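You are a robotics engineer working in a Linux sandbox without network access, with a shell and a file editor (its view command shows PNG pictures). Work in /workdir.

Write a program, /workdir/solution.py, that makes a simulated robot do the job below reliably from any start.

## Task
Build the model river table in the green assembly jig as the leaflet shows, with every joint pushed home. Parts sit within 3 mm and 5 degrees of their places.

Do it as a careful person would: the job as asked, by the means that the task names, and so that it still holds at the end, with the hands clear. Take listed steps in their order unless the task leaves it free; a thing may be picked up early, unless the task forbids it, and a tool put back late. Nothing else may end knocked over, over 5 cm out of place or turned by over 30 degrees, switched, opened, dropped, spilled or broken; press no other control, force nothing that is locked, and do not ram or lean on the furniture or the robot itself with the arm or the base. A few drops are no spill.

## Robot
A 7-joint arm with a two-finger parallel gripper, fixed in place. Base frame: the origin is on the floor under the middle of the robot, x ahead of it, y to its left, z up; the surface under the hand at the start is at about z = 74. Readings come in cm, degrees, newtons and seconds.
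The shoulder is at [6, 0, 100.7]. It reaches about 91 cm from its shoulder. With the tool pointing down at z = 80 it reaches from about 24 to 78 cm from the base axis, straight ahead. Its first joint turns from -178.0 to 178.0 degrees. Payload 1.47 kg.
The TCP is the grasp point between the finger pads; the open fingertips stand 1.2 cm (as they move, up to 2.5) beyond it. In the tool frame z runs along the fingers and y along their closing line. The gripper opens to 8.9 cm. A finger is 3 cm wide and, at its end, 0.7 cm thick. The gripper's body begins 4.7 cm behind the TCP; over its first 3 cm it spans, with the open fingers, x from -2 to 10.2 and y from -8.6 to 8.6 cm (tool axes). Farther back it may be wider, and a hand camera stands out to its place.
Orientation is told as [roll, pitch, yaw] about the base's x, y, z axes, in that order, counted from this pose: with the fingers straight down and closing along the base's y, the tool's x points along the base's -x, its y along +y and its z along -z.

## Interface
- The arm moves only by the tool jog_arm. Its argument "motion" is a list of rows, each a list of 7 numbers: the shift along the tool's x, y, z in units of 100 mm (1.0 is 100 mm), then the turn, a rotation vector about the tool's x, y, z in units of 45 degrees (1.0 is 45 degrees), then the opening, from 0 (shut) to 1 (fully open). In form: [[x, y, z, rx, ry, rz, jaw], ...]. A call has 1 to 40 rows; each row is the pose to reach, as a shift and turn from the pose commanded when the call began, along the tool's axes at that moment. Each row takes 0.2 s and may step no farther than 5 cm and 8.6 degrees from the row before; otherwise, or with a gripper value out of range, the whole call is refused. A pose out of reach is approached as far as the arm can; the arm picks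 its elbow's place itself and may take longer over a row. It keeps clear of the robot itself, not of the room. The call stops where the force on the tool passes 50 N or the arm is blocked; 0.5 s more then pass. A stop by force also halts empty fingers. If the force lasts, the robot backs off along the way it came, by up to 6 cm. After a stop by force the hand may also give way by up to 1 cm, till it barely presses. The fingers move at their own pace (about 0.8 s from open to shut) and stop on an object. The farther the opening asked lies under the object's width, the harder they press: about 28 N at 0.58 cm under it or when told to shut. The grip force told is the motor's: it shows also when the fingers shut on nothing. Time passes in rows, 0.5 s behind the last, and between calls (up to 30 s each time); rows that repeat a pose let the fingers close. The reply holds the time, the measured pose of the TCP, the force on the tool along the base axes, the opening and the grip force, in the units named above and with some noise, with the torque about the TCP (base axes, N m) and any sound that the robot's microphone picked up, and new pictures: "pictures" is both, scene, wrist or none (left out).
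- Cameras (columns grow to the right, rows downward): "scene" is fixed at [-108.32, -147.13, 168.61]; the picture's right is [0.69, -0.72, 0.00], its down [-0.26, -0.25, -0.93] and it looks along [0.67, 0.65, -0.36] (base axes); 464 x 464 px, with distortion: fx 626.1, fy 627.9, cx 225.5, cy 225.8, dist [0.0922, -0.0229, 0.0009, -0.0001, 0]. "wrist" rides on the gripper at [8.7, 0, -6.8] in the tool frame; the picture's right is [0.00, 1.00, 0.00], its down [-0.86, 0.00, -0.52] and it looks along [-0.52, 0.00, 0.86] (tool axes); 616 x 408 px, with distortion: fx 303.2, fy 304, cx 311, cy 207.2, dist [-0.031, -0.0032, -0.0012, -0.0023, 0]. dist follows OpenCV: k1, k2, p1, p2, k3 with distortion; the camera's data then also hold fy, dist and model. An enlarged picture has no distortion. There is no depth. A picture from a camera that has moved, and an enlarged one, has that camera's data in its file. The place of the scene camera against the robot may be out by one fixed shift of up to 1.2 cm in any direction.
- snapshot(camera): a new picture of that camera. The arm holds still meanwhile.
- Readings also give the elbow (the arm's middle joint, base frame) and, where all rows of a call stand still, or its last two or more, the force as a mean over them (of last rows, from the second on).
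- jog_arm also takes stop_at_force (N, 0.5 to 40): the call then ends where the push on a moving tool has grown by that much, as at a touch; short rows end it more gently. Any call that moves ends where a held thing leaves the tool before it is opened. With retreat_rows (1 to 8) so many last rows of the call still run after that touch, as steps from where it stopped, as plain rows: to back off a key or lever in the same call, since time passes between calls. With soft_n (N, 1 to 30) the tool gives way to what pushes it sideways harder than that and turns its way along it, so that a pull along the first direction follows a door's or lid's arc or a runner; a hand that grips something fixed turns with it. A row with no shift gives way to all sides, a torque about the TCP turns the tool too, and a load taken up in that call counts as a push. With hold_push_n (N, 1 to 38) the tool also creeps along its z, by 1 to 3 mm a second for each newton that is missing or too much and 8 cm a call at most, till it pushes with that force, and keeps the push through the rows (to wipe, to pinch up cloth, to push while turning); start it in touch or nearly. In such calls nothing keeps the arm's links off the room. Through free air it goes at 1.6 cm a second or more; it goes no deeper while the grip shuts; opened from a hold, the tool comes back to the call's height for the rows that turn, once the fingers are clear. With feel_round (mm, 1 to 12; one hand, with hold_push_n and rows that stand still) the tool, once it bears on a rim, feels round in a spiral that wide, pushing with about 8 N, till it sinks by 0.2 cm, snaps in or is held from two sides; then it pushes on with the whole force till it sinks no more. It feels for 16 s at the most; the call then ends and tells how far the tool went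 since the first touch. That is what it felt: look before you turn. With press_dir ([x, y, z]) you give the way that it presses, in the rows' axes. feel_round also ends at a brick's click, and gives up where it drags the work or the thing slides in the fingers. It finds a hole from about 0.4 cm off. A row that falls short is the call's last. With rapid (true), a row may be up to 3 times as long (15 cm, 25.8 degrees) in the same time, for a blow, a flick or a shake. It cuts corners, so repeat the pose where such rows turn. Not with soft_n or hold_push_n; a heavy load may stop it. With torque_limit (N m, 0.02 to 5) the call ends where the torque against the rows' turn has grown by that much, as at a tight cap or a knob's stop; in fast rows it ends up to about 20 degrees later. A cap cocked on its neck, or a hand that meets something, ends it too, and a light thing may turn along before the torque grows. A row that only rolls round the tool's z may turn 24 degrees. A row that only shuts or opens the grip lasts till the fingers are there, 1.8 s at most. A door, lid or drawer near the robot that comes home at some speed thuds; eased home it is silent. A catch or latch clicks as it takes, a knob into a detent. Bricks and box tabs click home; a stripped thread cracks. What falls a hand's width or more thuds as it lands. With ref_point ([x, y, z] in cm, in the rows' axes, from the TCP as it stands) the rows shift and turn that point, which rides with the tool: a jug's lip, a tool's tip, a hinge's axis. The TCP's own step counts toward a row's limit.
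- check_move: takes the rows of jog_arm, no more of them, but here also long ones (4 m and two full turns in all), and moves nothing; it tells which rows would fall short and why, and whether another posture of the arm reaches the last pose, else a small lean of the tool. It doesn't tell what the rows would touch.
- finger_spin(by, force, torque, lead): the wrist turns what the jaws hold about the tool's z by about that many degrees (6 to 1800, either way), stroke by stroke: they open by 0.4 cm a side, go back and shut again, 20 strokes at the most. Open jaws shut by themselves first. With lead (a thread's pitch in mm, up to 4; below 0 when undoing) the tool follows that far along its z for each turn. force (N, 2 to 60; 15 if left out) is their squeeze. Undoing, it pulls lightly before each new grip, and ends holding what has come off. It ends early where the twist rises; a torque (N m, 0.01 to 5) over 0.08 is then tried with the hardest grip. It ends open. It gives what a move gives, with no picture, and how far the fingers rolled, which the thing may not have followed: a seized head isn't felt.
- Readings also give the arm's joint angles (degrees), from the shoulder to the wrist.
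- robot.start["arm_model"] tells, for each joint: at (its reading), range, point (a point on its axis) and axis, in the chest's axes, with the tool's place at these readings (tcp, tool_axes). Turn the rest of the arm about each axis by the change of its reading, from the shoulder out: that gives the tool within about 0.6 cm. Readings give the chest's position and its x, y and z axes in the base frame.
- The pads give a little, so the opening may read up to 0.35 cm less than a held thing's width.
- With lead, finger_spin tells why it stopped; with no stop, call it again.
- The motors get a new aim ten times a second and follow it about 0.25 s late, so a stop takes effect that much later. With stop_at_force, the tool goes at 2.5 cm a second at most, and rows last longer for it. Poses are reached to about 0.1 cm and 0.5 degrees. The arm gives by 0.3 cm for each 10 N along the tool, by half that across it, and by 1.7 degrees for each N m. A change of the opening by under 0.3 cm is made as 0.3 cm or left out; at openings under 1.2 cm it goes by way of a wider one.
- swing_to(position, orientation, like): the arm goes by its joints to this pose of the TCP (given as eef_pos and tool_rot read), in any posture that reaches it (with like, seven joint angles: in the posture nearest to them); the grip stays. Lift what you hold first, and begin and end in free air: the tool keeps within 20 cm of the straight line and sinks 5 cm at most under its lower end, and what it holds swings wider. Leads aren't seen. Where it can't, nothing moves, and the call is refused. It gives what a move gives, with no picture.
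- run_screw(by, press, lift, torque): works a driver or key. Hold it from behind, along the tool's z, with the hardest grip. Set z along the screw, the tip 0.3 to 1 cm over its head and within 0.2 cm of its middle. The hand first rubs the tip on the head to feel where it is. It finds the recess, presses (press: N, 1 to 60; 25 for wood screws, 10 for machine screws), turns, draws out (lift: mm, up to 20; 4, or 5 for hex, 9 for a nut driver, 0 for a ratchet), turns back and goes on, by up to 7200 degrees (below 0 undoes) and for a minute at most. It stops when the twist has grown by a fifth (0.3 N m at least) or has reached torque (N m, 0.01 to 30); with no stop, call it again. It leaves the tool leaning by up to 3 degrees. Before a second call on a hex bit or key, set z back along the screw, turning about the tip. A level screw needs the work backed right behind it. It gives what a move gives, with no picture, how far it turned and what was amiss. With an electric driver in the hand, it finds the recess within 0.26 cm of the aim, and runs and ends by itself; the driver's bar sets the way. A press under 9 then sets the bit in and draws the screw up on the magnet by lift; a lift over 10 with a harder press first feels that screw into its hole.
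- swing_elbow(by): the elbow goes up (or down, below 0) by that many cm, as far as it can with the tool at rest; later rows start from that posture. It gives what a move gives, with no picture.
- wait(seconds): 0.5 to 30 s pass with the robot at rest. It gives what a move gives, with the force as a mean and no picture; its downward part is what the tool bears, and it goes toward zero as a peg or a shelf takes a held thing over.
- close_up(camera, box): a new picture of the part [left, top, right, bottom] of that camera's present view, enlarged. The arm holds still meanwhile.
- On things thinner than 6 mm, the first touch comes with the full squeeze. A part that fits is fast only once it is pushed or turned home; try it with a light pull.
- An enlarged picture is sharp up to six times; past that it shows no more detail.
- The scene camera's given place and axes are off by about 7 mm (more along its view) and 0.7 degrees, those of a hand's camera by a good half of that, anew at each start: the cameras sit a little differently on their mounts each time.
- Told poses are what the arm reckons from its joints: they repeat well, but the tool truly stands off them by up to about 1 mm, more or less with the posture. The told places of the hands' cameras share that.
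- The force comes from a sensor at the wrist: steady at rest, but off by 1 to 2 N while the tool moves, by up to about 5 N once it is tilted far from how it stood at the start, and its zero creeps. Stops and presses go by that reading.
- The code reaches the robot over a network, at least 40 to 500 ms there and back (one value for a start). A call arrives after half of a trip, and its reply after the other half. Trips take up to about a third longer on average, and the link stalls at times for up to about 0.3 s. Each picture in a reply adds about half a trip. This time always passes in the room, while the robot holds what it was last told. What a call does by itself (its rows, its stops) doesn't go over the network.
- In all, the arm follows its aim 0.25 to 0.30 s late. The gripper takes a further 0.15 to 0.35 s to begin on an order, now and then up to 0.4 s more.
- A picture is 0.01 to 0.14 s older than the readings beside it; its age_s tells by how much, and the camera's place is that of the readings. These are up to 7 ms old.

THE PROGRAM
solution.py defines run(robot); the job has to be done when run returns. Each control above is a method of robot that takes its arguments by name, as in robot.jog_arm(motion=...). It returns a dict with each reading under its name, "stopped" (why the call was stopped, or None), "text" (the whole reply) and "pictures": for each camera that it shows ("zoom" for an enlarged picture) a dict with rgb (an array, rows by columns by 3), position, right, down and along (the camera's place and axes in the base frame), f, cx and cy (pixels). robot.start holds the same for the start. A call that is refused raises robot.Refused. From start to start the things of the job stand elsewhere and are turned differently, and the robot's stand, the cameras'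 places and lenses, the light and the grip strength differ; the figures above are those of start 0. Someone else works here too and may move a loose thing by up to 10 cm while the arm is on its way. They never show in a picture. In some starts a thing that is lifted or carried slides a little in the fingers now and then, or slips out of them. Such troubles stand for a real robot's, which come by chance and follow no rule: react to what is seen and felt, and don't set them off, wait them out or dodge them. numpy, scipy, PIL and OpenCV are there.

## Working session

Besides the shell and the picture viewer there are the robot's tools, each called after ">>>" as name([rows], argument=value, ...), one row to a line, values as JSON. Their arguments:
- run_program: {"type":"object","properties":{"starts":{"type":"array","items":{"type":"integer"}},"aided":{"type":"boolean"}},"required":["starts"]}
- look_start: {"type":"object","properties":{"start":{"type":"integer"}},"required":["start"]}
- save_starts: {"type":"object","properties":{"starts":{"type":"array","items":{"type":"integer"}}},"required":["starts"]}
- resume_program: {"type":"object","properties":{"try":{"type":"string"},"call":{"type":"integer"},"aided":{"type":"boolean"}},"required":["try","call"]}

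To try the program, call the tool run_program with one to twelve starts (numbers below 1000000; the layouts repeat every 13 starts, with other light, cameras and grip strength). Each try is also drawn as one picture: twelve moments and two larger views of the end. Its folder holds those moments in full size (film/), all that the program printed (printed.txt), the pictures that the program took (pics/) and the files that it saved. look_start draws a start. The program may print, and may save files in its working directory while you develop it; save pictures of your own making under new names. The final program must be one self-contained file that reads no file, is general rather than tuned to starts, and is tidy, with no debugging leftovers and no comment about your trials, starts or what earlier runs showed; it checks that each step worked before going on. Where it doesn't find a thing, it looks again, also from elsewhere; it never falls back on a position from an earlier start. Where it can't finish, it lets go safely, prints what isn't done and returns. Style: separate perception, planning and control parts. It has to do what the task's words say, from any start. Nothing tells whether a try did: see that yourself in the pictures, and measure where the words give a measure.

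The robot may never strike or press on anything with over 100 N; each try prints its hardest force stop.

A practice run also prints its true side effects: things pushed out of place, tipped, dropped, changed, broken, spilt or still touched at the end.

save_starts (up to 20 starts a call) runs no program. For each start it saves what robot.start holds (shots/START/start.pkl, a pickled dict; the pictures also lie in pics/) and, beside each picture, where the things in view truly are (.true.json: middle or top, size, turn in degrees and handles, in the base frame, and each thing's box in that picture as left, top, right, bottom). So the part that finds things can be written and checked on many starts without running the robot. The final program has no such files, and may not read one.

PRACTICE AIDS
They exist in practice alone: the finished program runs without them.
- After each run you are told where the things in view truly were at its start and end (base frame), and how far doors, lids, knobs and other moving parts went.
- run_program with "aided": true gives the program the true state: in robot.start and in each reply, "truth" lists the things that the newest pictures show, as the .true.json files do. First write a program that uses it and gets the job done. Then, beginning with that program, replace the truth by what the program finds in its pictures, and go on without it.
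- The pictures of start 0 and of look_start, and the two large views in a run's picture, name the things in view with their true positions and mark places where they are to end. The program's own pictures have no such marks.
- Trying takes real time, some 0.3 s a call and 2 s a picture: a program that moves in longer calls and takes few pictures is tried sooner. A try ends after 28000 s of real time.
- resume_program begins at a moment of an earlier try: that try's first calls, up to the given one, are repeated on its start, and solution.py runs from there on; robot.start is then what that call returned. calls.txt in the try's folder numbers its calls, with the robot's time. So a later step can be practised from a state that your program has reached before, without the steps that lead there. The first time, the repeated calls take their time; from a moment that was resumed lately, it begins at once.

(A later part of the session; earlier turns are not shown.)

```bash
cd /workdir; cat src/75_scout.py src/80_job.py dev/x_dev.py dev/x_state.py dev/mk.sh dev/build.sh
```

```text
class Scout:
    """Takes the camera to where it can see things, and keeps the world's record of them true."""
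    ON_THE_BENCH = {FOOT: 2, RAIL: 1, STRETCHER: 1, BEARER: 2, WALNUT: 2, RIVER: 1, HOLDER: 1}
    UNCALIBRATED = (1, 1, 0.3, 0.3, 0.3, 5)
    SAFE_HEIGHT = BENCH + 39

    def __init__(self, hand):
        self.hand, self.arm, self.eye, self.planner, self.world = hand, hand.arm, hand.eye, hand.planner, hand.world

    def overview(self, azimuth, radius=55):
        """A picture from high above the bench, in this direction from the shoulder."""
        point = carry(shift(*self.arm.kinematics.shoulder[:2], BENCH) @ turn(z=azimuth), (radius, -10, 0))
        goal = view_pose(point, 51, azimuth - 90, 15)
        if self.arm.aim[2, 3] < self.SAFE_HEIGHT - 0.5:
            self.hand.travel(goal)
        elif not self.arm.swing(goal):
            raise Trouble("a move was stopped on the way")
        return self.eye.look()

    def overviews(self, radius=55, offsets=range(-54, 73, 18)):
        azimuth = self.arm.kinematics.polar(self.world.jig.pose)[1]
        return [self.overview(azimuth + offset, radius) for offset in offsets]

    def find_jig(self):
        start = self.arm.kinematics.polar(self.arm.aim)[1]
        for offset in (0, 25, -25, 50, -50, 75, -75, 100, -100):
            shot = self.overview(start + offset)
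            found = identify(PlanView([shot], self.eye.tint, shot.eye, 45), {JIG: 1}, [], self.UNCALIBRATED)
            if found:
                return found[0]
        raise Trouble("the jig is nowhere to be seen")

    def survey(self):
        """Finds the jig, the leaflet and the parts, and measures how the camera sits on the hand."""
        arm, world, eye = self.arm, self.world, self.eye
        arm.set_opening(FULL_GAP)
        self.hand.line(shift(z=max(0, self.SAFE_HEIGHT - arm.aim[2, 3])) @ arm.aim, 3.0)
        jig = world.jig = self.find_jig()
        shots = self.overviews()
        plan = PlanView(shots, eye.tint, jig.middle, 72)
        jig.pose = (identify(plan, {JIG: 1}, [], self.UNCALIBRATED) or [jig])[0].pose
        jig.pose = max(jig.pose, jig.pose @ turn(z=180), key=lambda pose: pose[:2, 1] @ jig.middle[:2])
        jig.pose = shift(z=JIG_PLATE) @ resting(jig.pose)
        world.things = [jig] + find_leaflet(plan, jig.pose)
        self.take_stock(plan, self.UNCALIBRATED)
        self.calibrate()
        for shot in shots:
            shot.pose = shot.told @ eye.mount_error
        for thing in world.others(jig):
            if thing.kind not in (LEG, WEDGE):
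                thing.pose = resting(fit_flat(thing, resting(thing.pose), nearest_shots(shots, thing.middle, 3), [], 1.2).pose)
        world.things = [thing for thing in world.things if thing.kind not in (LEG, WEDGE)]
        self.take_stock(plan, ON_BENCH)
        for radius in (65, 42):
            if self.missing():
                plan.shots += self.overviews(radius, range(-81, 100, 18))
                self.take_stock(plan, ON_BENCH)
        if self.missing():
            raise Trouble("not found: " + ", ".join(kind.name for kind in self.missing()))
        world.clutter = find_clutter(plan, world.things)
        world.set_bounds()

    def missing(self):
        counts = {kind: count - len(self.world.loose(kind)) for kind, count in self.ON_THE_BENCH.items()}
        return {kind: count for kind, count in counts.items() if count}

    def take_stock(self, plan, leeway):
        world = self.world
        world.things += identify(plan, self.missing(), world.things, leeway)
        if world.loose(HOLDER) and not world.loose(LEG):
            world.things += holder_contents(plan.shots, world.loose(HOLDER)[0], self.eye.tint)

    def calibrate(self):
        """Looks at the jig's four screws from all round, with the jig now to the left and now to the right."""
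        jig, eye, views = self.world.jig, self.eye, []
        azimuth, screws = self.arm.kinematics.polar(jig.pose)[1], carry(jig.pose, JIG_SCREWS)
        for turned, distance in ((0, 24), (27, 28), (-14, 22)):
            for yaw, pitch, ahead, aside in ((45, 0, 0, 10), (45, 15, -4, -10), (135, 22, 0, -10), (135, -10, 3, 10),
                                             (225, 22, -4, 10), (225, -10, 3, -10), (315, 0, 3, -10), (315, 15, 0, 10)):
                point = jig.pose[:3, 3] + carry(turn(z=azimuth + yaw + turned), (ahead, aside, 0))
                if self.visit(view_pose(point, distance, azimuth + yaw + turned, pitch)):
                    wide = eye.look()
                    shots = [(eye.enlarge(wide, wide.project(screws[screw])[0], 6), screw) for screw in np.nonzero(wide.sees(screws))[0]]
                    crosses = [(shot, screw, screw_cross(shot, screws[screw], eye.tint)) for shot, screw in shots]
                    views.append([cross for cross in crosses if cross[2] is not None])
            if sum(map(len, views)) >= 20:
                mount_error, pose, misses = calibrate(views, jig.pose)
                log("calibration", [len(view) for view in views], twist_of(mount_error), twist_of(pose), np.percentile(misses, [50, 80, 100]))
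                if (misses < 0.04).sum() >= 19:
                    eye.mount_error, jig.pose, jig.seat = mount_error, pose, pose
                    return
        raise Trouble("the camera could not be measured against the jig")

    def visit(self, pose):
        """Goes to a view pose with the fingers spread, if there is room there and a way to it."""
        if pose is None:
            return False
        self.hand.spread()
        obstacles = self.world.obstacles()
        if self.planner.room(pose, FULL_GAP, obstacles) < 1.0 or not self.planner.route(self.arm.aim, pose, FULL_GAP, obstacles):
            return False
        self.hand.travel(pose)
        return True

    def sight(self, thing, grip):
        """Measures a loose part closely, from above the grip that is meant for it."""
        goal, others = thing.pose @ grip.tool, self.world.others(thing)
        poses = [self.planner.raised(backed(goal, back), goal[2, 3] + height) for back, height in ((4, 8), (8, 12), (12, 17))]
        if not any(self.visit(raised[0]) for raised in poses if raised):
            raise Trouble(f"there is no view of the {thing.kind.name}")
        shots = self.eye.photograph([thing], others)
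        fit = fit_loose(thing, shots, others)
        keep("sight", thing, self.world, shots, fit)
        log("sight", thing.kind.name, twist_of(invert(thing.pose) @ fit.pose), fit.support, fit.weakest)
        if not fit.sound:
            thing.lost = True
            raise Trouble(f"the {thing.kind.name} is not where it was")
        thing.pose = fit.pose

    def photograph(self, things, poses):
        return [shot for pose in poses if self.visit(pose) for shot in self.eye.photograph(things, self.world.others())]

    def inspect(self, things):
        """Measures fitted parts, a single one from two sides, several from four; in doubt it looks again."""
        world = self.world
        corners = np.concatenate([thing.boxes.corners() for thing in things])
        middle, size = (corners.min(0) + corners.max(0)) / 2, np.ptp(corners, axis=0).max()
        outer = carry(invert(world.jig.pose), middle)[0]
        views = (((-40, -25), (35, -30), (145, -30), (220, -25)) if len(things) > 1 else ((225, -5), (140, -15)) if outer > 3
                 else ((-45, -5), (40, -15)) if outer < -3 else ((-55, -5), (235, -15)))
        shots = self.photograph(things, [self.planner.viewpoint(middle, 15 + 0.4 * size, pitch, heading(world.jig.pose[:3, 0]) + facing)
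                                         for facing, pitch in views])
        if world.lean or (world.fitted(WALNUT) and not world.fitted(RIVER)):
            self.measure_lean(shots)
        fits = []
        for thing in things:
            fit, seen = fit_in_place(thing, shots, world.others(thing)), shots
            if not shows_home(fit, thing) or fit.spread[:3].max() > 0.06:
                log("doubt", thing.kind.name, twist_of(invert(thing.seat) @ fit.pose), fit.support, fit.weakest, fit.seen, fit.spread)
                seen = shots + self.photograph([thing], self.planner.best_views(thing, 2))
                fit = fit_in_place(thing, seen, world.others(thing))
            keep("inspect", thing, world, seen, fit)
            log("inspect", thing.kind.name, twist_of(invert(world.jig.pose) @ fit.pose @ invert(thing.seat) @ world.jig.pose @ shift(*(thing.step.seat @ shift(*thing.kind.shape.centre))[:3, 3])) - np.r_[(thing.step.seat @ shift(*thing.kind.shape.centre))[:3, 3], 0, 0, 0], fit.support, fit.weakest, fit.seen, fit.spread[:3].max())
            fits.append(fit)
        return fits

    def measure_lean(self, shots):
        """Finds from the bearers how far the trestle has tipped."""
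        world, bearers, trials = self.world, self.world.fitted(BEARER), []
        for lean in (0, -2, 2, -4, 4):
            world.set_lean(lean)
            fits = [refit(bearer, shots, world.others(bearer), IN_PLACE, 0.4) for bearer in bearers]
            trials.append((sum(fit.support * fit.weakest for fit in fits), fits))
        fits = max(trials, key=lambda trial: trial[0])[1]
        rises = [np.sign(fit.pose[:3, 0] @ world.jig.pose[:3, 1]) * fit.pose[:3, 0] @ world.jig.pose[:3, 2] for fit in fits if fit.sound]
        world.set_lean(np.degrees(np.mean(rises)) if rises and len(world.fitted(WALNUT)) == 1 else 0.0)
        log("lean", world.lean, np.degrees(rises), np.array([trial[0] for trial in trials]))
        for bearer, fit in zip(bearers, fits):
            bearer.pose = fit.pose if fit.sound else bearer.pose

    def search(self, thing):
        """Looks for a lost thing round where it was last, then over the whole bench."""
        world = self.world
        if self.look_round(thing, thing.middle):
            return
        for radius in (55, 40, 68):
            shots = self.overviews(radius, range(-81, 100, 18))
            space = SpaceView(shots, self.eye.tint, thing.kind.material, world.others(thing), world.jig.middle, 72, 0.7)
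            for score, pose in space.places(thing.kind.shape)[:1]:
                log("overview", radius, score, twist_of(pose))
                if score > 0.4 and self.look_round(thing, carry(pose, thing.kind.shape.centre)):
                    return
        raise Trouble(f"the {thing.kind.name} is nowhere to be seen")

    def look_round(self, thing, point):
        """Looks at a place from all sides; tells whether it found the lost thing there."""
        world, point = self.world, np.r_[point[:2], BENCH + 2]
        azimuth = self.arm.kinematics.polar(shift(*point))[1]
        views = ((60, 0), (110, 22), (170, -5), (240, 5), (290, -5), (360, -10))
        shots = [self.eye.look() for turned, pitch in views if self.visit(self.planner.viewpoint(point, 35, pitch, azimuth + turned))]
        self.check_loose(shots, point)
        others = world.others(thing)
        places = SpaceView(shots, self.eye.tint, thing.kind.material, others, point, 25, 0.4).places(thing.kind.shape)
        fits = fit_anyhow(thing, places, shots, others)
        keep("search", thing, world, shots, fits[0] if fits else Fit(thing.pose))
        log("search", len(shots), [round(place[0], 2) for place in places[:1]], np.array([fit.support for fit in fits[:8]]))
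        if not fits or fits[0].support < 0.4:
            return False
        found = Thing(thing.kind, fits[0].pose)
        world.things.append(found)
        try:
            shots = self.photograph([found], self.planner.best_views(found, 3))
        finally:
            world.things.remove(found)
        fit = max((fit_loose(Thing(thing.kind, fit.pose), shots, others) for fit in fits[:6]), key=lambda fit: fit.support)
        keep("found", thing, world, shots, fit)
        log("found", twist_of(fit.pose @ shift(*thing.kind.shape.centre)), fit.pose[2, :3], fit.support, fit.weakest)
        if fit.sound:
            world.put(thing, fit.pose)
        return fit.sound

    def check_loose(self, shots, point):
        """Loose things near the point may have been knocked: those that the pictures don't show are lost."""
        for thing in self.world.others():
            if thing.seat is None and thing.kind is not LEAFLET and thing.boxes.gap_to(Boxes.spanning([[point, point]]), 18) < 18:
                fit = fit_loose(thing, shots, self.world.others(thing))
                log("loose", thing.kind.name, fit.support, fit.weakest, fit.seen, difference(fit.pose, thing.pose)[0])
                thing.lost = is_missing(fit)
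                thing.pose = fit.pose if fit.sound else thing.pose


# ======================================================================================
# The job
# ======================================================================================

class Job:
    """Works through the leaflet; after a setback it looks again and goes on from what it finds."""
    SETBACKS = 25

    def __init__(self, robot):
        self.world = World()
        arm = Arm(robot)
        self.planner = Planner(arm.kinematics, self.world)
        self.hand = Hand(arm, Eye(arm), self.planner)
        self.scout = Scout(self.hand)
        self.reviewed = set()   # the stages at which the whole assembly was found in order

    def build(self):
        """Tells whether the table was finished."""
        for _ in range(self.SETBACKS):
            try:
                while self.advance():
                    checkpoint(self)
                return True
            except Trouble as trouble:
                print(f"Setback: {trouble}.")
                self.reviewed.clear()
                checkpoint(self)
        return False

    def advance(self):
        """Does the next thing that is due; tells whether there was one."""
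        world, steps = self.world, self.world.open_steps()
        lost = [thing for thing in world.things if thing.lost]
        stage = steps[0].kind if steps else None
        if world.area is None:
            self.scout.survey()
        elif self.hand.held:
            self.put_away()
        elif lost:
            self.scout.search(lost[0])
        elif seated := world.find_seated():
            thing, thing.step, thing.seat = seated
            self.secure([thing])
        elif stage in (WALNUT, None) and stage not in self.reviewed:
            self.secure(world.fitted())
            self.reviewed.add(stage)
        elif not steps:
            return False
        elif thing := self.planner.hemmed_in():
            self.relocate(thing)
        else:
            self.fit(steps[0])
        return True

    def fit(self, step):
        """Fits a part for the step, or else moves what has to be moved before it can."""
        planner = self.planner
        parts = sorted(self.world.loose(step.kind), key=lambda thing: planner.kinematics.polar(thing.pose)[0])
        for thing in parts:
            if choice := planner.choose_grip(thing, step):
                log("==== step", self.world.steps.index(step), step.kind.name, "t", self.hand.arm.reading["time_s"])
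                self.scout.sight(thing, choice[0])
                if choice := planner.choose_grip(thing, step):
                    grip, opening, seat = choice
                    self.hand.take(thing, grip, opening)
                    self.hand.insert(step, seat)
                    self.secure([thing] + (self.world.fitted(BEARER) if step.kind is WALNUT else []))
                    if step.kind is WEDGE:
                        self.secure(self.world.fitted(LEG, STRETCHER, WEDGE))
                    return
        for thing in parts:
            if planner.choose_clasp(thing):
                return self.relocate(thing)
        for thing in parts:
            if neighbour := planner.in_the_way(thing):
                return self.relocate(neighbour, away_from=[thing])
        raise Trouble(f"the hand can't get at the {step.kind.name}")

    def relocate(self, thing, away_from=()):
        log("==== relocate", thing.kind.name, "t", self.hand.arm.reading["time_s"])
        self.scout.sight(thing, self.planner.choose_clasp(thing)[0])
        clasp = self.planner.choose_clasp(thing)
        if clasp is None:
            raise Trouble(f"the hand can't get at the {thing.kind.name}")
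        self.hand.take(thing, *clasp)
        self.put_away(away_from)

    def put_away(self, away_from=()):
        """Sets the held part down where it can be taken for its step."""
        hand = self.hand
        spot = self.planner.choose_spot(hand.held, hand.hold, hand.width, away_from)
        log("spot", None if spot is None else twist_of(spot))
        hand.set_down(hand.origin if spot is None else spot)

    def secure(self, things):
        """Checks that fitted parts are home, presses those that stand proud, and gives up those that are out."""
        for thing, fit in zip(things, self.scout.inspect(things)):
            for presses_left in (2, 1, 0):
                if fit.sound:
                    thing.pose = fit.pose
                if not (fit.sound and presses_left and stands_proud(thing)):
                    break
                self.hand.press(thing)
                fit, = self.scout.inspect([thing])
            if is_missing(fit) or not is_home(thing):
                self.world.loosen(thing)
                thing.lost = not fit.sound
                raise Trouble(f"the {thing.kind.name} is not in its seat")


_N = [0, 0]
def log(*a):
    print(*[round(float(x), 2) if isinstance(x, (float, np.floating)) else x for x in a])
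def keep(tag, thing, world, shots, fit):
    _N[0] += 1
    if tag == 'inspect' and shots is _LAST[0]: shots = _LAST[1]
    else: _LAST[:] = [shots, _N[0]]
    dump(dict(thing=thing, pose=fit.pose, world=world, shots=shots), f'k{_N[0]:03d}_{tag}_{thing.kind.name.replace(" ", "")}.pkl', world)
    print(f'[k{_N[0]}]', end=' ')
_LAST = [None, 0]
_CALLS = [0]
class Counting:
    def __init__(self, robot): self._r = robot
    def __getattr__(self, n):
        v = getattr(self._r, n)
        if n in ('jog_arm', 'swing_to', 'close_up', 'snapshot', 'check_move', 'wait'):
            def f(**k):
                r = v(**k)
                _CALLS[0] += 1
                return r
            return f
        return v
def checkpoint(job):
    dump(job, f'c{_CALLS[0]:04d}.pkl', job.world, job.hand.arm.robot)
    print(f'[c{_CALLS[0]}]')
RESUME = None
def run(robot):
    robot = Counting(robot)
    if RESUME:
        job = undump(RESUME, robot); job.hand.arm.reading = robot.start; _CALLS[0] = int(RESUME[-8:-4])
    else:
        job = Job(robot)
    Job.SETBACKS = 6
    try:
        print('RESULT', job.build(), 'open', [s.kind.name for s in job.world.open_steps()], 'cpu', round(time.process_time()))
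    except Exception:
        print(traceback.format_exc()[-1500:])


import pickle, os, sys, time, traceback, types
np.set_printoptions(precision=2, suppress=True, linewidth=200)
KINDS = {k.name: k for k in (FOOT, RAIL, LEG, STRETCHER, WEDGE, BEARER, WALNUT, RIVER, JIG, HOLDER, LEAFLET)}
_G = globals()
class _P(pickle.Pickler):
    def persistent_id(self, o):
        if isinstance(o, Kind): return ('kind', o.name)
        if o is getattr(self, 'robot', self): return ('robot',)
        if isinstance(o, type) and _G.get(o.__name__) is o and o.__module__ == _G['__name__']: return ('class', o.__name__)
        if isinstance(o, Step): return ('step', self.steps.index(o))
        if isinstance(o, dict) and 'eef_pos' in o: return ('reading', [(k, v) for k, v in o.items() if k in ('eef_pos', 'tool_rot', 'finger_gap', 'time_s', 'contact_force')])
        if isinstance(o, Shot): return ('shot', {k: v for k, v in vars(o).items() if k != '_blurred'})
class _U(pickle.Unpickler):
    def persistent_load(self, i):
        if i[0] == 'shot':
            s = Shot.__new__(Shot); s.__dict__.update(i[1]); s._blurred = {}; return s
        return {'kind': lambda: KINDS[i[1]], 'robot': lambda: self.robot, 'class': lambda: _G[i[1]], 'step': lambda: self.steps[i[1]], 'reading': lambda: dict(i[1])}[i[0]]()
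def dump(obj, f, world, robot=None):
    with open(f, 'wb') as h:
        p = _P(h); p.steps = world.steps
        if robot is not None: p.robot = robot
        p.dump(obj)
def undump(f, robot=None):
    u = _U(open(f, 'rb')); u.robot = robot; u.steps = leaflet_steps(); return u.load()
#!/bin/bash
# mk.sh [checkpoint]
cd /workdir; dev/build.sh dev/x_state.py dev/x_dev.py
[ -n "$1" ] && sed -i "s#^RESUME = None#RESUME = '/workdir/runs/$1.pkl'#" solution.py
grep -n '^RESUME' solution.py
#!/bin/bash
cd /workdir; cat src/[0-9]*.py $@ > solution.py; python3 -c "import ast;ast.parse(open('solution.py').read())"; wc -l solution.py
```

```bash
cd /workdir; dev/mk.sh
```

```text
2251 solution.py
2240:RESUME = None
```

>>> run_program(starts=[1,3])

```text
start 1: the program ran to its end; ended at 1466 s after 1053 calls; force stops 0; side effects: none; picture: runs/025_start1/film.png
truly, at the start (base frame, cm): table foot middle [36.6, -21.2, 75.3], turned 90.0 degrees; table leg middle [60.1, -23.5, 80.5], turned -109.0 degrees; tusk wedge middle [56.8, -33.3, 77.4], turned -109.0 degrees; top bearer middle [46.5, -25.2, 75.6], turned -7.0 degrees; walnut top half middle [48.9, 20.1, 74.8], turned -2.0 degrees; table foot middle [33.4, -34.2, 75.3], turned 25.0 degrees; table leg middle [58.5, -28.2, 80.5], turned -109.0 degrees; tusk wedge middle [55.4, -37.4, 77.4], turned -109.0 degrees; top bearer middle [36.0, -50.2, 75.6], turned 85.0 degrees; walnut top half middle [48.7, 39.6, 74.8], turned -2.0 degrees; foot rail middle [39.4, 0.9, 75.0], turned -81.0 degrees; slotted stretcher middle [30.1, 1.0, 75.1], turned -100.0 degrees; resin river middle [49.7, 30.3, 74.8], turned 1.0 degrees; slotted block middle [57.7, -30.6, 75.0], turned -109.0 degrees
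truly, at the end (base frame, cm): table foot middle [50.8, -11.3, 76.2], turned 90.0 degrees; table leg middle [50.9, -11.2, 81.9], turned -90.0 degrees; tusk wedge middle [50.9, -12.4, 82.0], turned 90.0 degrees; top bearer middle [50.9, -11.2, 87.6], turned 90.0 degrees; walnut top half middle [55.1, -1.7, 88.4], turned -90.0 degrees; table foot middle [50.8, 7.8, 76.2], turned 90.0 degrees; table leg middle [50.9, 7.8, 81.9], turned 90.0 degrees; tusk wedge middle [50.9, 8.9, 82.2], turned -90.0 degrees; top bearer middle [50.8, 7.8, 87.6], turned 90.0 degrees; walnut top half middle [46.6, -1.7, 88.4], turned 90.0 degrees; foot rail middle [50.8, -1.8, 76.4], turned -90.0 degrees; slotted stretcher middle [50.9, -1.8, 81.6], turned -90.0 degrees; resin river middle [50.8, -1.7, 88.4], turned 90.0 degrees; leaflet middle [78.6, 6.6, 87.3], turned -90.0 degrees
] 0.94 0.84
[k76] hold [-0.01 -0.    0.   -0.08  0.12  0.1 ] 0.93 0.87
hover (0, 0) [ 0.04 -0.03 -0.05 -0.24 -0.16 -0.13]
down -0.01 [ 0.02  0.04  0.03 -0.24 -0.16 -0.15] [-0.7, 0.4, -1.6]
lean 0.0 [-0.65  0.  ] [0.66 0.36 0.05 0.11 0.09]
[k77] inspect walnut half [-0.04  0.03 -0.07  1.07 -0.    0.16] 0.58 0.47 560.0 0.01
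[k78] inspect bearer [-0.04  0.09 -0.05 -0.44  0.38  1.36] 0.64 0.5 80.2 0.02
[k79] inspect bearer [-0.05  0.01 -0.06  0.1  -0.72  0.92] 0.66 0.49 78.8 0.02
[c910]
==== step 12 river t 1261.8
[k80] sight river [ 0.11 -0.02 -0.06  0.   -0.01  0.11] 0.95 0.93
at grip river 0.0 5.86 True [-0.    0.01  0.04 -0.2   0.01  0.07] 0.87 0.64 [ 0.04  0.01 -0.02  0.09  0.29  0.05]
shut 4.28 4.26 27.8 [-0.4, 0.2, -0.4]
[k81] hold [-0.04 -0.    0.01  0.02  0.04  0.03] 0.9 0.75
[k82] hold [-0.02  0.01  0.02 -0.07  0.08  0.05] 0.89 0.72
hover (0, 0) [ 0.    0.01 -0.01 -0.18 -0.11  0.06]
down -0.0 [-0.   -0.02 -0.   -0.18 -0.11  0.06] [-0.6, 0.4, -2.9]
[k83] inspect river [-0.04  0.03 -0.09 -0.56 -0.04 -0.08] 0.96 0.9 114.5 0.02
[c966]
[k84] inspect foot [ 0.03  0.04 -0.09 -0.17 -0.1  -0.51] 0.77 0.65 73.6 0.02
[k85] inspect foot [-0.04  0.04 -0.08 -0.41 -0.26 -0.45] 0.68 0.45 94.6 0.01
[k86] inspect foot rail [-0.03  0.11 -0.19  0.71  0.19  0.11] 0.76 0.44 56.6 0.02
doubt leg [ 0.1   0.03 -0.05 -0.09 -0.18 -0.15] 0.78 0.53 11.4 [0.07 0.08 0.15 1.16 1.07 0.68]
[k87] inspect leg [-0.05  0.06 -0.07  0.29  0.3   0.29] 0.82 0.63 108.8 0.02
doubt leg [-0.05 -0.06 -0.05 -0.1  -0.3  -1.42] 0.57 0.31 15.2 [0.07 0.07 0.15 1.11 1.04 0.41]
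[k88] inspect leg [-0.03  0.15 -0.06 -0.    0.47  0.13] 0.71 0.46 130.0 0.01
[k89] inspect stretcher [-0.03  0.14 -0.08  0.39 -0.01 -0.22] 0.98 0.91 17.8 0.04
doubt wedge [ 0.03 -0.07 -0.31  0.51  0.84 -1.72] 0.0 0.0 0.0 [0.15 0.15 0.15 1.5  1.5  1.5 ]
[k90] inspect wedge [-0.13  0.11 -0.32 -0.99 -0.51 -1.51] 0.76 0.3 26.1 0.03
doubt wedge [-0.02  0.1  -0.11 -0.08  0.67 -1.45] 0.0 0.0 0.0 [0.15 0.15 0.15 1.5  1.5  1.5 ]
[k91] inspect wedge [ 0.1   0.16 -0.07 -0.15  1.58 -1.98] 0.67 0.49 26.6 0.02
[k92] inspect bearer [-0.09  0.09 -0.02  0.44 -1.11 -0.08] 0.6 0.39 73.2 0.03
[k93] inspect bearer [-0.09  0.04 -0.05 -0.5  -1.04 -0.13] 0.59 0.43 64.6 0.02
[k94] inspect walnut half [-0.09  0.04 -0.06 -0.74  0.11  0.14] 0.78 0.64 232.0 0.01
[k95] inspect walnut half [-0.07  0.09 -0.07 -0.14  0.08  0.11] 0.79 0.62 291.0 0.01
[k96] inspect river [ 0.01  0.03 -0.1   0.04  0.07  0.06] 0.85 0.71 160.0 0.03
[c1053]
RESULT True open [] cpu 143

start 3: the program ran to its end; ended at 1019 s after 767 calls; force stops 0; side effects: trestle slab0 is still touched; picture: runs/025_start3/film.png
truly, at the start (base frame, cm): table foot middle [59.3, 19.5, 75.3], turned -41.0 degrees; table leg middle [67.5, 18.6, 80.5], turned -42.0 degrees; tusk wedge middle [75.2, 11.7, 77.4], turned -42.0 degrees; top bearer middle [70.7, -1.4, 75.6], turned 32.0 degrees; walnut top half middle [33.5, 41.2, 74.8], turned -135.0 degrees; table foot middle [31.4, 17.8, 75.3], turned 83.0 degrees; table leg middle [71.2, 15.2, 80.5], turned -42.0 degrees; tusk wedge middle [78.5, 8.8, 77.4], turned -42.0 degrees; top bearer middle [85.3, 1.2, 75.6], turned 125.0 degrees; walnut top half middle [19.0, 60.7, 74.8], turned 46.0 degrees; foot rail middle [43.6, 20.0, 75.0], turned 135.0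 degrees; slotted stretcher middle [47.0, 4.0, 75.1], turned 146.0 degrees; resin river middle [27.0, 52.4, 74.8], turned 49.0 degrees
truly, at the end (base frame, cm): table foot middle [41.1, 37.9, 76.2], turned 135.0 degrees; table leg middle [54.8, 24.7, 81.9], turned -45.0 degrees; tusk wedge middle [55.6, 23.8, 82.2], turned 135.0 degrees; top bearer middle [55.1, 24.9, 87.6], turned 135.0 degrees; walnut top half middle [33.5, 41.2, 76.8], turned -135.0 degrees; table foot middle [54.5, 24.4, 76.2], turned 135.0 degrees; table leg middle [41.3, 38.1, 81.9], turned 135.0 degrees; top bearer middle [41.6, 38.4, 87.6], turned 135.0 degrees; walnut top half middle [51.3, 34.7, 88.1], turned -45.0 degrees; foot rail middle [47.8, 31.1, 76.4], turned 135.0 degrees; slotted stretcher middle [48.0, 31.3, 81.6], turned 135.0 degrees; resin river middle [27.0, 52.4, 74.8], turned 49.0 degrees; leaflet middle [69.3, 46.7, 87.3], turned -46.0 degrees
1]
[k53] inspect foot [ 0.11 -0.04 -0.11 -0.46 -0.22  0.18] 0.78 0.69 58.2 0.03
[k54] inspect foot [-0.1   0.03  0.01 -0.2  -0.01  0.18] 0.83 0.67 72.8 0.02
[k55] inspect foot rail [-0.06  0.03 -0.01 -0.3   0.6  -0.31] 0.78 0.48 169.0 0.02
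[k56] inspect leg [ 0.01 -0.03  0.02 -0.09 -0.69 -0.08] 0.61 0.48 116.6 0.01
[k57] inspect leg [-0.05 -0.    0.04 -0.18  0.28  0.43] 0.68 0.44 131.8 0.01
[k58] inspect stretcher [-0.06 -0.01 -0.01  0.35  0.51 -0.17] 0.7 0.5 196.2 0.01
[k59] inspect wedge [-0.12  0.08 -0.16  0.38 -1.08 -1.51] 0.48 0.32 33.0 0.03
[k60] inspect wedge [ 0.05 -0.03 -0.07 -1.37  1.28  0.02] 0.86 0.69 19.2 0.03
[k61] inspect bearer [-0.03  0.04  0.    0.08  0.86  0.22] 0.7 0.44 455.8 0.01
[k62] inspect bearer [-0.06 -0.04  0.04  0.14  0.04  0.2 ] 0.57 0.38 329.6 0.01
[c679]
==== step 10 walnut half t 882.6
[k63] sight walnut half [ 0.19 -0.12  0.    0.    0.03  0.03] 0.91 0.86
at grip walnut half 0.0 6.57 True [ 0.    0.    0.02 -0.3   0.03  0.17] 0.87 0.83 [ 0.08 -0.02  0.05 -0.37 -0.46 -0.13]
shut 4.96 4.97 27.5 [0.1, 0.0, -0.1]
[k64] hold [ 0.05  0.01 -0.04  0.05  0.03  0.15] 0.89 0.76
[k65] hold [ 0.02 -0.   -0.01  0.06  0.04  0.04] 0.92 0.79
hover (0, 0) [-0.03 -0.07  0.   -0.19  0.05  0.15]
down -0.05 [-0.01  0.03 -0.   -0.19 -0.05  0.16] [0.1, 0.6, -0.5]
lean -3.79 [-3.93 -3.65] [0.57 0.61 0.07 0.58 0.03]
[k66] inspect walnut half [-0.1  -0.06 -0.02 -0.48  0.23  0.06] 0.67 0.49 420.25 0.01
[k67] inspect bearer [-0.06 -0.05 -0.02 -0.29  0.5   0.55] 0.64 0.39 354.2 0.01
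[k68] inspect bearer [-0.1  -0.09  0.05  0.15 -0.36  0.29] 0.63 0.51 401.2 0.01
[c745]
==== relocate walnut half t 978.6
[k69] sight walnut half [-0.2   0.16  0.01  0.   -0.01 -0.16] 0.87 0.75
at grip walnut half 5.48 6.45 True [ 0.01 -0.05 -0.02  0.05  0.    0.12] 0.88 0.85 [-0.07 -0.07 -0.03 -0.9  -0.67  0.12]
shut 5.01 5.05 28.1 [-0.1, 0.7, 0.4]
[k70] hold [ 0.01 -0.08  0.01  0.08 -0.01 -0.03] 0.87 0.8
spot [ 34.19  25.69  74.     0.     0.   -45.5 ]
Setback: there is no clear way.
[c767]
spot [ 34.19  25.69  74.     0.     0.   -45.5 ]
Setback: there is no clear way.
[c767]
spot [ 34.19  25.69  74.     0.     0.   -45.5 ]
Setback: there is no clear way.
[c767]
spot [ 34.19  25.69  74.     0.     0.   -45.5 ]
Setback: there is no clear way.
[c767]
spot [ 34.19  25.69  74.     0.     0.   -45.5 ]
Setback: there is no clear way.
[c767]
spot [ 34.19  25.69  74.     0.     0.   -45.5 ]
Setback: there is no clear way.
[c767]
RESULT False open ['walnut half', 'river'] cpu 112
```

View /workdir/runs/025_start3/film.png

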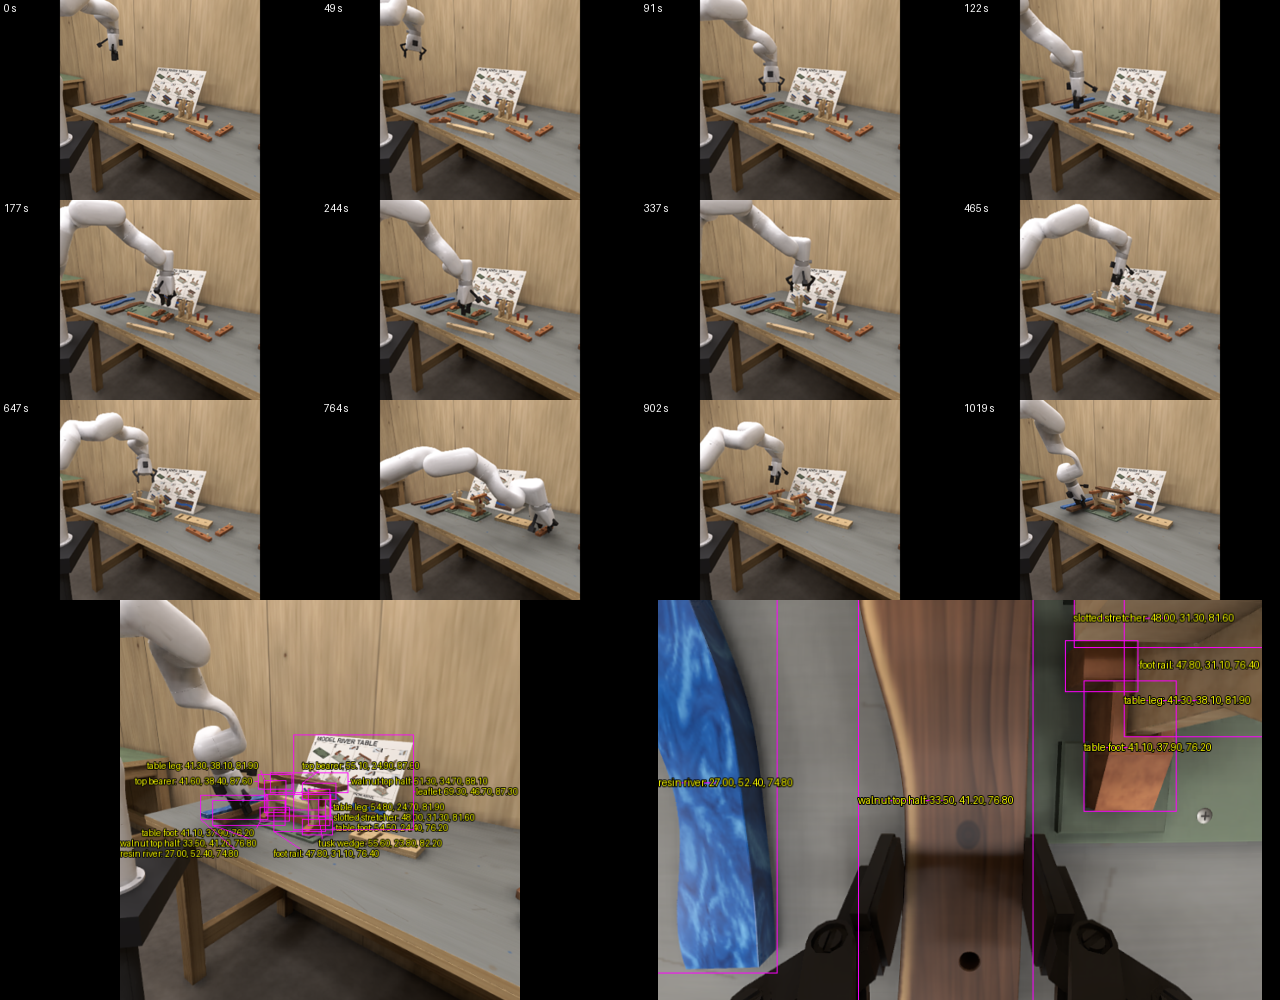

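```bash
cd /workdir; grep -v '^\[k\|^hover\|^down\|^shut\|^at grip' runs/025_start3/printed.txt | cut -c1-200 | head -70; grep -h 'calibration\|slips\|Setback\|stopped' runs/025_start1/printed.txt
```

```text
slips [0.08 0.2  0.16 0.11 0.05 0.15]
calibration [4, 4, 3, 4, 3, 4, 4, 4] [ 0.    0.34 -0.33  0.14 -0.06 -0.17] [ 47.83  31.07  74.95   0.04   0.1  -45.12] [0.   0.   0.01]
[c88]
==== step 0 foot t 107.1
stopped: stopped in row 13: the force on the tool changed by as much as was asked; the commanded pose now lies on the row's line, as far along as the tool got 0.21 0.18 [-0.2, -0.2, 0.6] 2.6
[c135]
==== step 1 foot t 167.7
stopped: stopped in row 13: the force on the tool changed by as much as was asked; the commanded pose now lies on the row's line, as far along as the tool got 0.19 0.21 [-0.2, 0.1, 0.4] 2.6
[c182]
==== step 2 foot rail t 227.5
[c233]
==== step 3 leg t 288.5
spread [ 9.58 -0.02  1.29  0.37  0.28 89.84] [-0.7, 1.7, 0.4]
[c275]
==== step 4 leg t 339.8
stopped: stopped in row 18: the force on the tool changed by as much as was asked; the commanded pose now lies on the row's line, as far along as the tool got 0.19 0.14 [-0.5, 0.4, 0.6] 5.6
spread [ -9.57  -0.05   1.23   0.21  -0.35 -89.81] [1.1, -1.1, 0.4]
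[c319]
==== step 5 stretcher t 396.6
stopped: stopped in row 16: the force on the tool changed by as much as was asked; the commanded pose now lies on the row's line, as far along as the tool got 0.2 0.13 [0.3, 0.2, 0.4] 2.41
[c372]
==== step 6 wedge t 467.7
trim [0.02]
wedge over 0.01 0 [ 10.65  -0.04   8.22   5.15   0.07 179.86] [-0.1, 0.1, 0.1]
wedge down True [ 10.64   0.01   5.29   5.15   0.07 179.86] [-0.2, 0.4, -0.1]
[c450]
==== step 7 wedge t 568.6
trim [0.04 0.09 0.03 0.01]
wedge over 0.01 0 [-10.71   0.     8.26  -0.27  -2.98  -0.16] [0.1, 0.3, 0.6]
wedge down True [-10.68  -0.05   5.26  -0.27  -2.98  -0.16] [0.3, -0.1, 0.8]
[c524]
==== step 8 bearer t 672.7
spread [  9.54  -0.01  11.11   0.1   -0.05 -89.92] [-0.3, 0.6, 0.2]
[c571]
==== relocate bearer t 742.8
spot [68.49  0.   74.    0.    0.    5.27]
[c599]
==== step 9 bearer t 783.1
spread [-9.58 -0.   11.16  0.11 -0.36 90.12] [0.1, 1.1, 2.1]
[c651]
[c679]
==== step 10 walnut half t 882.6
lean -3.79 [-3.93 -3.65] [0.57 0.61 0.07 0.58 0.03]
[c745]
==== relocate walnut half t 978.6
spot [ 34.19  25.69  74.     0.     0.   -45.5 ]
Setback: there is no clear way.
[c767]
spot [ 34.19  25.69  74.     0.     0.   -45.5 ]
Setback: there is no clear way.
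[c767]
spot [ 34.19  25.69  74.     0.     0.   -45.5 ]
Setback: there is no clear way.
[c767]
spot [ 34.19  25.69  74.     0.     0.   -45.5 ]
Setback: there is no clear way.
[c767]
spot [ 34.19  25.69  74.     0.     0.   -45.5 ]
Setback: there is no clear way.
[c767]
spot [ 34.19  25.69  74.     0.     0.   -45.5 ]
Setback: there is no clear way.
[c767]
RESULT False open ['walnut half', 'river'] cpu 112
slips [0.1  0.15 0.14 0.1  0.06 0.08]
calibration [4, 4, 3, 4, 3, 4, 4, 4] [ 0.03  0.41  0.11  0.07  0.23 -0.25] [ 50.81  -1.78  74.91   0.06  -0.01 -89.99] [0.   0.   0.01]
stopped: stopped in row 6: the force on the tool changed by as much as was asked; the commanded pose now lies on the row's line, as far along as the tool got 1.77 0.41 [-1.1, 0.5, 1.1] 4.2
Setback: the foot is not where it was.
stopped: stopped in row 13: the force on the tool changed by as much as was asked; the commanded pose now lies on the row's line, as far along as the tool got 0.2 0.13 [-0.6, 0.2, 0.1] 2.6
stopped: stopped in row 13: the force on the tool changed by as much as was asked; the commanded pose now lies on the row's line, as far along as the tool got 0.2 0.19 [-0.7, 0.1, 0.5] 2.6
stopped: stopped in row 23: the force on the tool changed by as much as was asked; the commanded pose now lies on the row's line, as far along as the tool got 0.21 0.46 [-0.5, -0.4, 0.8] 1.6
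stopped: stopped in row 18: the force on the tool changed by as much as was asked; the commanded pose now lies on the row's line, as far along as the tool got 0.22 0.3 [-0.7, 0.1, 0.9] 5.6
stopped: stopped in row 18: the force on the tool changed by as much as was asked; the commanded pose now lies on the row's line, as far along as the tool got 0.2 0.28 [-0.8, -0.1, 0.8] 5.6
stopped: stopped in row 16: the force on the tool changed by as much as was asked; the commanded pose now lies on the row's line, as far along as the tool got 0.21 0.15 [-0.4, -0.1, 0.0] 2.4
Setback: the wedge has shifted in the fingers.
stopped: stopped in row 12: the force on the tool changed by as much as was asked; the commanded pose now lies on the row's line, as far along as the tool got 0.15 0.34 [-0.4, 0.1, 0.2] 0.68
stopped: stopped in row 19: the force on the tool changed by as much as was asked; the commanded pose now lies on the row's line, as far along as the tool got 0.18 0.12 [-0.6, 0.1, 0.6] 2.6
stopped: stopped in row 19: the force on the tool changed by as much as was asked; the commanded pose now lies on the row's line, as far along as the tool got 0.18 0.3 [-0.8, 0.4, 0.4] 2.6
```

```bash
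cd /workdir; grep -n -B12 -A28 'Setback' runs/025_start1/printed.txt | cut -c1-190
```

```text
1-slips [0.1  0.15 0.14 0.1  0.06 0.08]
2-calibration [4, 4, 3, 4, 3, 4, 4, 4] [ 0.03  0.41  0.11  0.07  0.23 -0.25] [ 50.81  -1.78  74.91   0.06  -0.01 -89.99] [0.   0.   0.01]
3-[c92]
4-==== step 0 foot t 118.2
5-[k1] sight foot [-0.01 -0.1   0.   -0.    0.   -0.07] 0.86 0.8
6-stopped: stopped in row 6: the force on the tool changed by as much as was asked; the commanded pose now lies on the row's line, as far along as the tool got 1.77 0.41 [-1.1, 0.5, 1.1] 4.2
7-at grip foot 0.0 4.2 False [-0.02  0.   -1.78 -0.3  -0.   -0.06] 0.09 0.02 [ 0.16  0.19  0.19 -0.   -1.73 -1.91]
8:Setback: the foot is not where it was.
9-[c109]
10-loose stretcher 0.88 0.52 527.6 0.16
11-loose foot rail 0.92 0.71 586.6 0.17
12-loose bearer 0.84 0.77 875.2 0.22
13-loose foot 0.78 0.67 695.4 0.26
14-[k2] search 6 [np.float32(0.95)] [0.83 0.83 0.83 0.83 0.57 0.55 0.54 0.49]
15-[k3] found [  32.03  -17.35   75.3    -0.01    0.   -179.97] [ 0. -0.  1.] 0.92 0.9
16-[c159]
17-==== step 0 foot t 234.3
18-[k4] sight foot [-0.02  0.02 -0.01  0.    0.01 -0.04] 0.9 0.87
19-at grip foot 0.0 4.2 True [ 0.02 -0.01 -0.07 -0.2   0.09 -0.11] 0.7 0.59 [-0.01 -0.03  0.01 -0.09  0.05 -0.01]
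20-shut 2.6 2.6 28.0 [-0.5, 0.1, -0.2]
21-[k5] hold [-0.01 -0.01 -0.02 -0.   -0.   -0.05] 0.88 0.79
22-[k6] hold [ 0.   -0.   -0.    0.01  0.02  0.02] 0.91 0.87
23-hover (0, 0) [-0.02 -0.02 -0.03  0.13 -0.12  0.01]
24-stopped: stopped in row 13: the force on the tool changed by as much as was asked; the commanded pose now lies on the row's line, as far along as the tool got 0.2 0.13 [-0.6, 0.2, 0.1] 2.
25-down -0.01 [-0.04 -0.02  0.19  0.13 -0.02  0.01] [-0.5, 0.3, -0.1]
26-[k7] inspect foot [-0.04  0.02 -0.02 -0.02  0.29  0.08] 0.86 0.73 223.4 0.01
27-[c205]
28-==== step 1 foot t 293.5
29-[k8] sight foot [ 0.06 -0.01  0.18 -0.02 -0.01 -0.01] 0.94 0.91
30-at grip foot 0.0 4.2 True [ 0.01  0.05 -0.02  0.   -0.1   0.  ] 0.72 0.64 [-0.05  0.02 -0.02 -0.18  0.06 -0.04]
31-shut 2.6 2.6 27.8 [-0.4, 0.3, 0.4]
32-[k9] hold [ 0.05  0.04 -0.01 -0.01 -0.01  0.11] 0.89 0.85
33-[k10] hold [ 0.01 -0.   -0.01 -0.   -0.   -0.02] 0.89 0.86
34-hover (0, 0) [-0.04 -0.04  0.01  0.15 -0.05 -0.1 ]
35-stopped: stopped in row 13: the force on the tool changed by as much as was asked; the commanded pose now lies on the row's line, as far along as the tool got 0.2 0.19 [-0.7, 0.1, 0.5] 2.
36-down -0.01 [-0.05 -0.01  0.19  0.15 -0.05 -0.1 ] [-0.7, 0.1, 0.2]
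--
94-[k31] inspect wedge [-0.    0.   -0.32 -0.09 -1.14 -2.33] 0.67 0.26 23.0 0.06
95-[k32] inspect leg [ 0.1   0.02 -0.02 -0.14 -0.1  -0.12] 0.67 0.56 315.4 0.01
96-[k33] inspect leg [-0.05  0.05 -0.03 -0.14  0.05 -0.08] 0.61 0.52 267.0 0.01
97-[k34] inspect stretcher [ 0.11  0.07 -0.02  0.27 -0.04 -0.4 ] 0.67 0.46 281.8 0.01
98-[k35] inspect wedge [ 0.02  0.02 -0.34 -0.26 -0.65 -2.2 ] 0.63 0.58 44.3 0.02
99-[c525]
100-==== step 7 wedge t 711.5
101-[k36] sight wedge [ 0.09  0.05 -0.    0.04 -0.01  0.12] 0.93 0.74
102-at grip wedge 0.0 2.3 True [ 0.02 -0.02 -0.    0.14  0.01 -0.01] 0.79 0.51 [-0.01  0.03 -0.01  0.39  0.13  0.23]
103-shut 0.68 0.7 27.7 [-0.5, 0.1, 0.1]
104-[k37] hold [ 0.11 -0.   -0.19  0.01  1.52  0.  ] 0.93 0.82
105-[k38] hold [ 0.17  0.   -0.17 -0.02  1.81 -0.01] 0.78 0.65
106:Setback: the wedge has shifted in the fingers.
107-[c548]
108-spot [ 38.49  10.01  74.    -0.    -0.   -90.26]
109-[k39] hold [-0.4  -0.03  0.39  0.06 -3.52 -0.  ] 0.92 0.84
110-stopped: stopped in row 12: the force on the tool changed by as much as was asked; the commanded pose now lies on the row's line, as far along as the tool got 0.15 0.34 [-0.4, 0.1, 0.2] 
111-[c559]
112-==== step 7 wedge t 774.1
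113-[k40] sight wedge [-0.11  0.08 -0.01  0.   -0.01 -0.01] 0.93 0.7
114-at grip wedge 0.0 2.3 True [-0.01 -0.02 -0.04 -0.1   0.01 -0.17] 0.96 0.79 [ 0.05 -0.03 -0.02 -0.08 -0.24  0.06]
115-shut 0.68 0.7 27.4 [-0.4, 0.0, 0.5]
116-[k41] hold [-0.05 -0.02  0.01  0.04 -0.39  0.03] 0.88 0.8
117-[k42] hold [-0. -0. -0.  0. -0.  0.] 0.84 0.81
118-trim [0.04 0.02]
119-wedge over 0.01 0 [-10.66   0.17   8.23   0.51  -3.53  -0.41] [-0.5, 0.1, 0.0]
120-wedge down True [-10.64   0.18   5.27   0.51  -3.63  -0.41] [-0.5, -0.6, 0.2]
121-[k43] inspect wedge [-0.03  0.21  0.18  1.45 -0.29 -0.12] 0.51 0.3 24.8 0.04
122-pressed 0.18 -0.15 [-0.6, -0.1, 0.1]
123-[k44] inspect wedge [ 0.09  0.08 -0.09 -0.93 -0.08 -2.37] 0.7 0.45 23.9 0.04
124-[k45] inspect leg [-0.06  0.02 -0.03 -0.1  -0.84 -0.21] 0.64 0.53 300.4 0.01
125-[k46] inspect leg [-0.06  0.06 -0.03 -0.04  0.05 -0.19] 0.61 0.5 295.6 0.01
126-[k47] inspect stretcher [-0.04  0.06 -0.02  0.07 -0.08 -0.44] 0.71 0.62 242.8 0.01
127-[k48] inspect wedge [-0.12  0.04 -0.3  -0.97 -0.88 -1.78] 0.65 0.41 42.3 0.02
128-[k49] inspect wedge [ 0.03  0.15 -0.09 -0.08  0.2  -1.75] 0.65 0.48 42.0 0.02
129-[c649]
130-==== step 8 bearer t 892.2
131-[k50] sight bearer [-0.02  0.05  0.17  0.11 -0.02 -0.05] 0.84 0.76
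132-at grip bearer 0.0 4.2 True [ 0.01 -0.   -0.04  0.    0.   -0.21] 0.63 0.54 [ 0.01  0.   -0.02 -0.05  0.    0.03]
133-shut 2.6 2.6 27.9 [-0.7, -0.1, 0.1]
134-[k51] hold [-0.02 -0.02  0.01 -0.09  0.07 -0.1 ] 0.76 0.68
```

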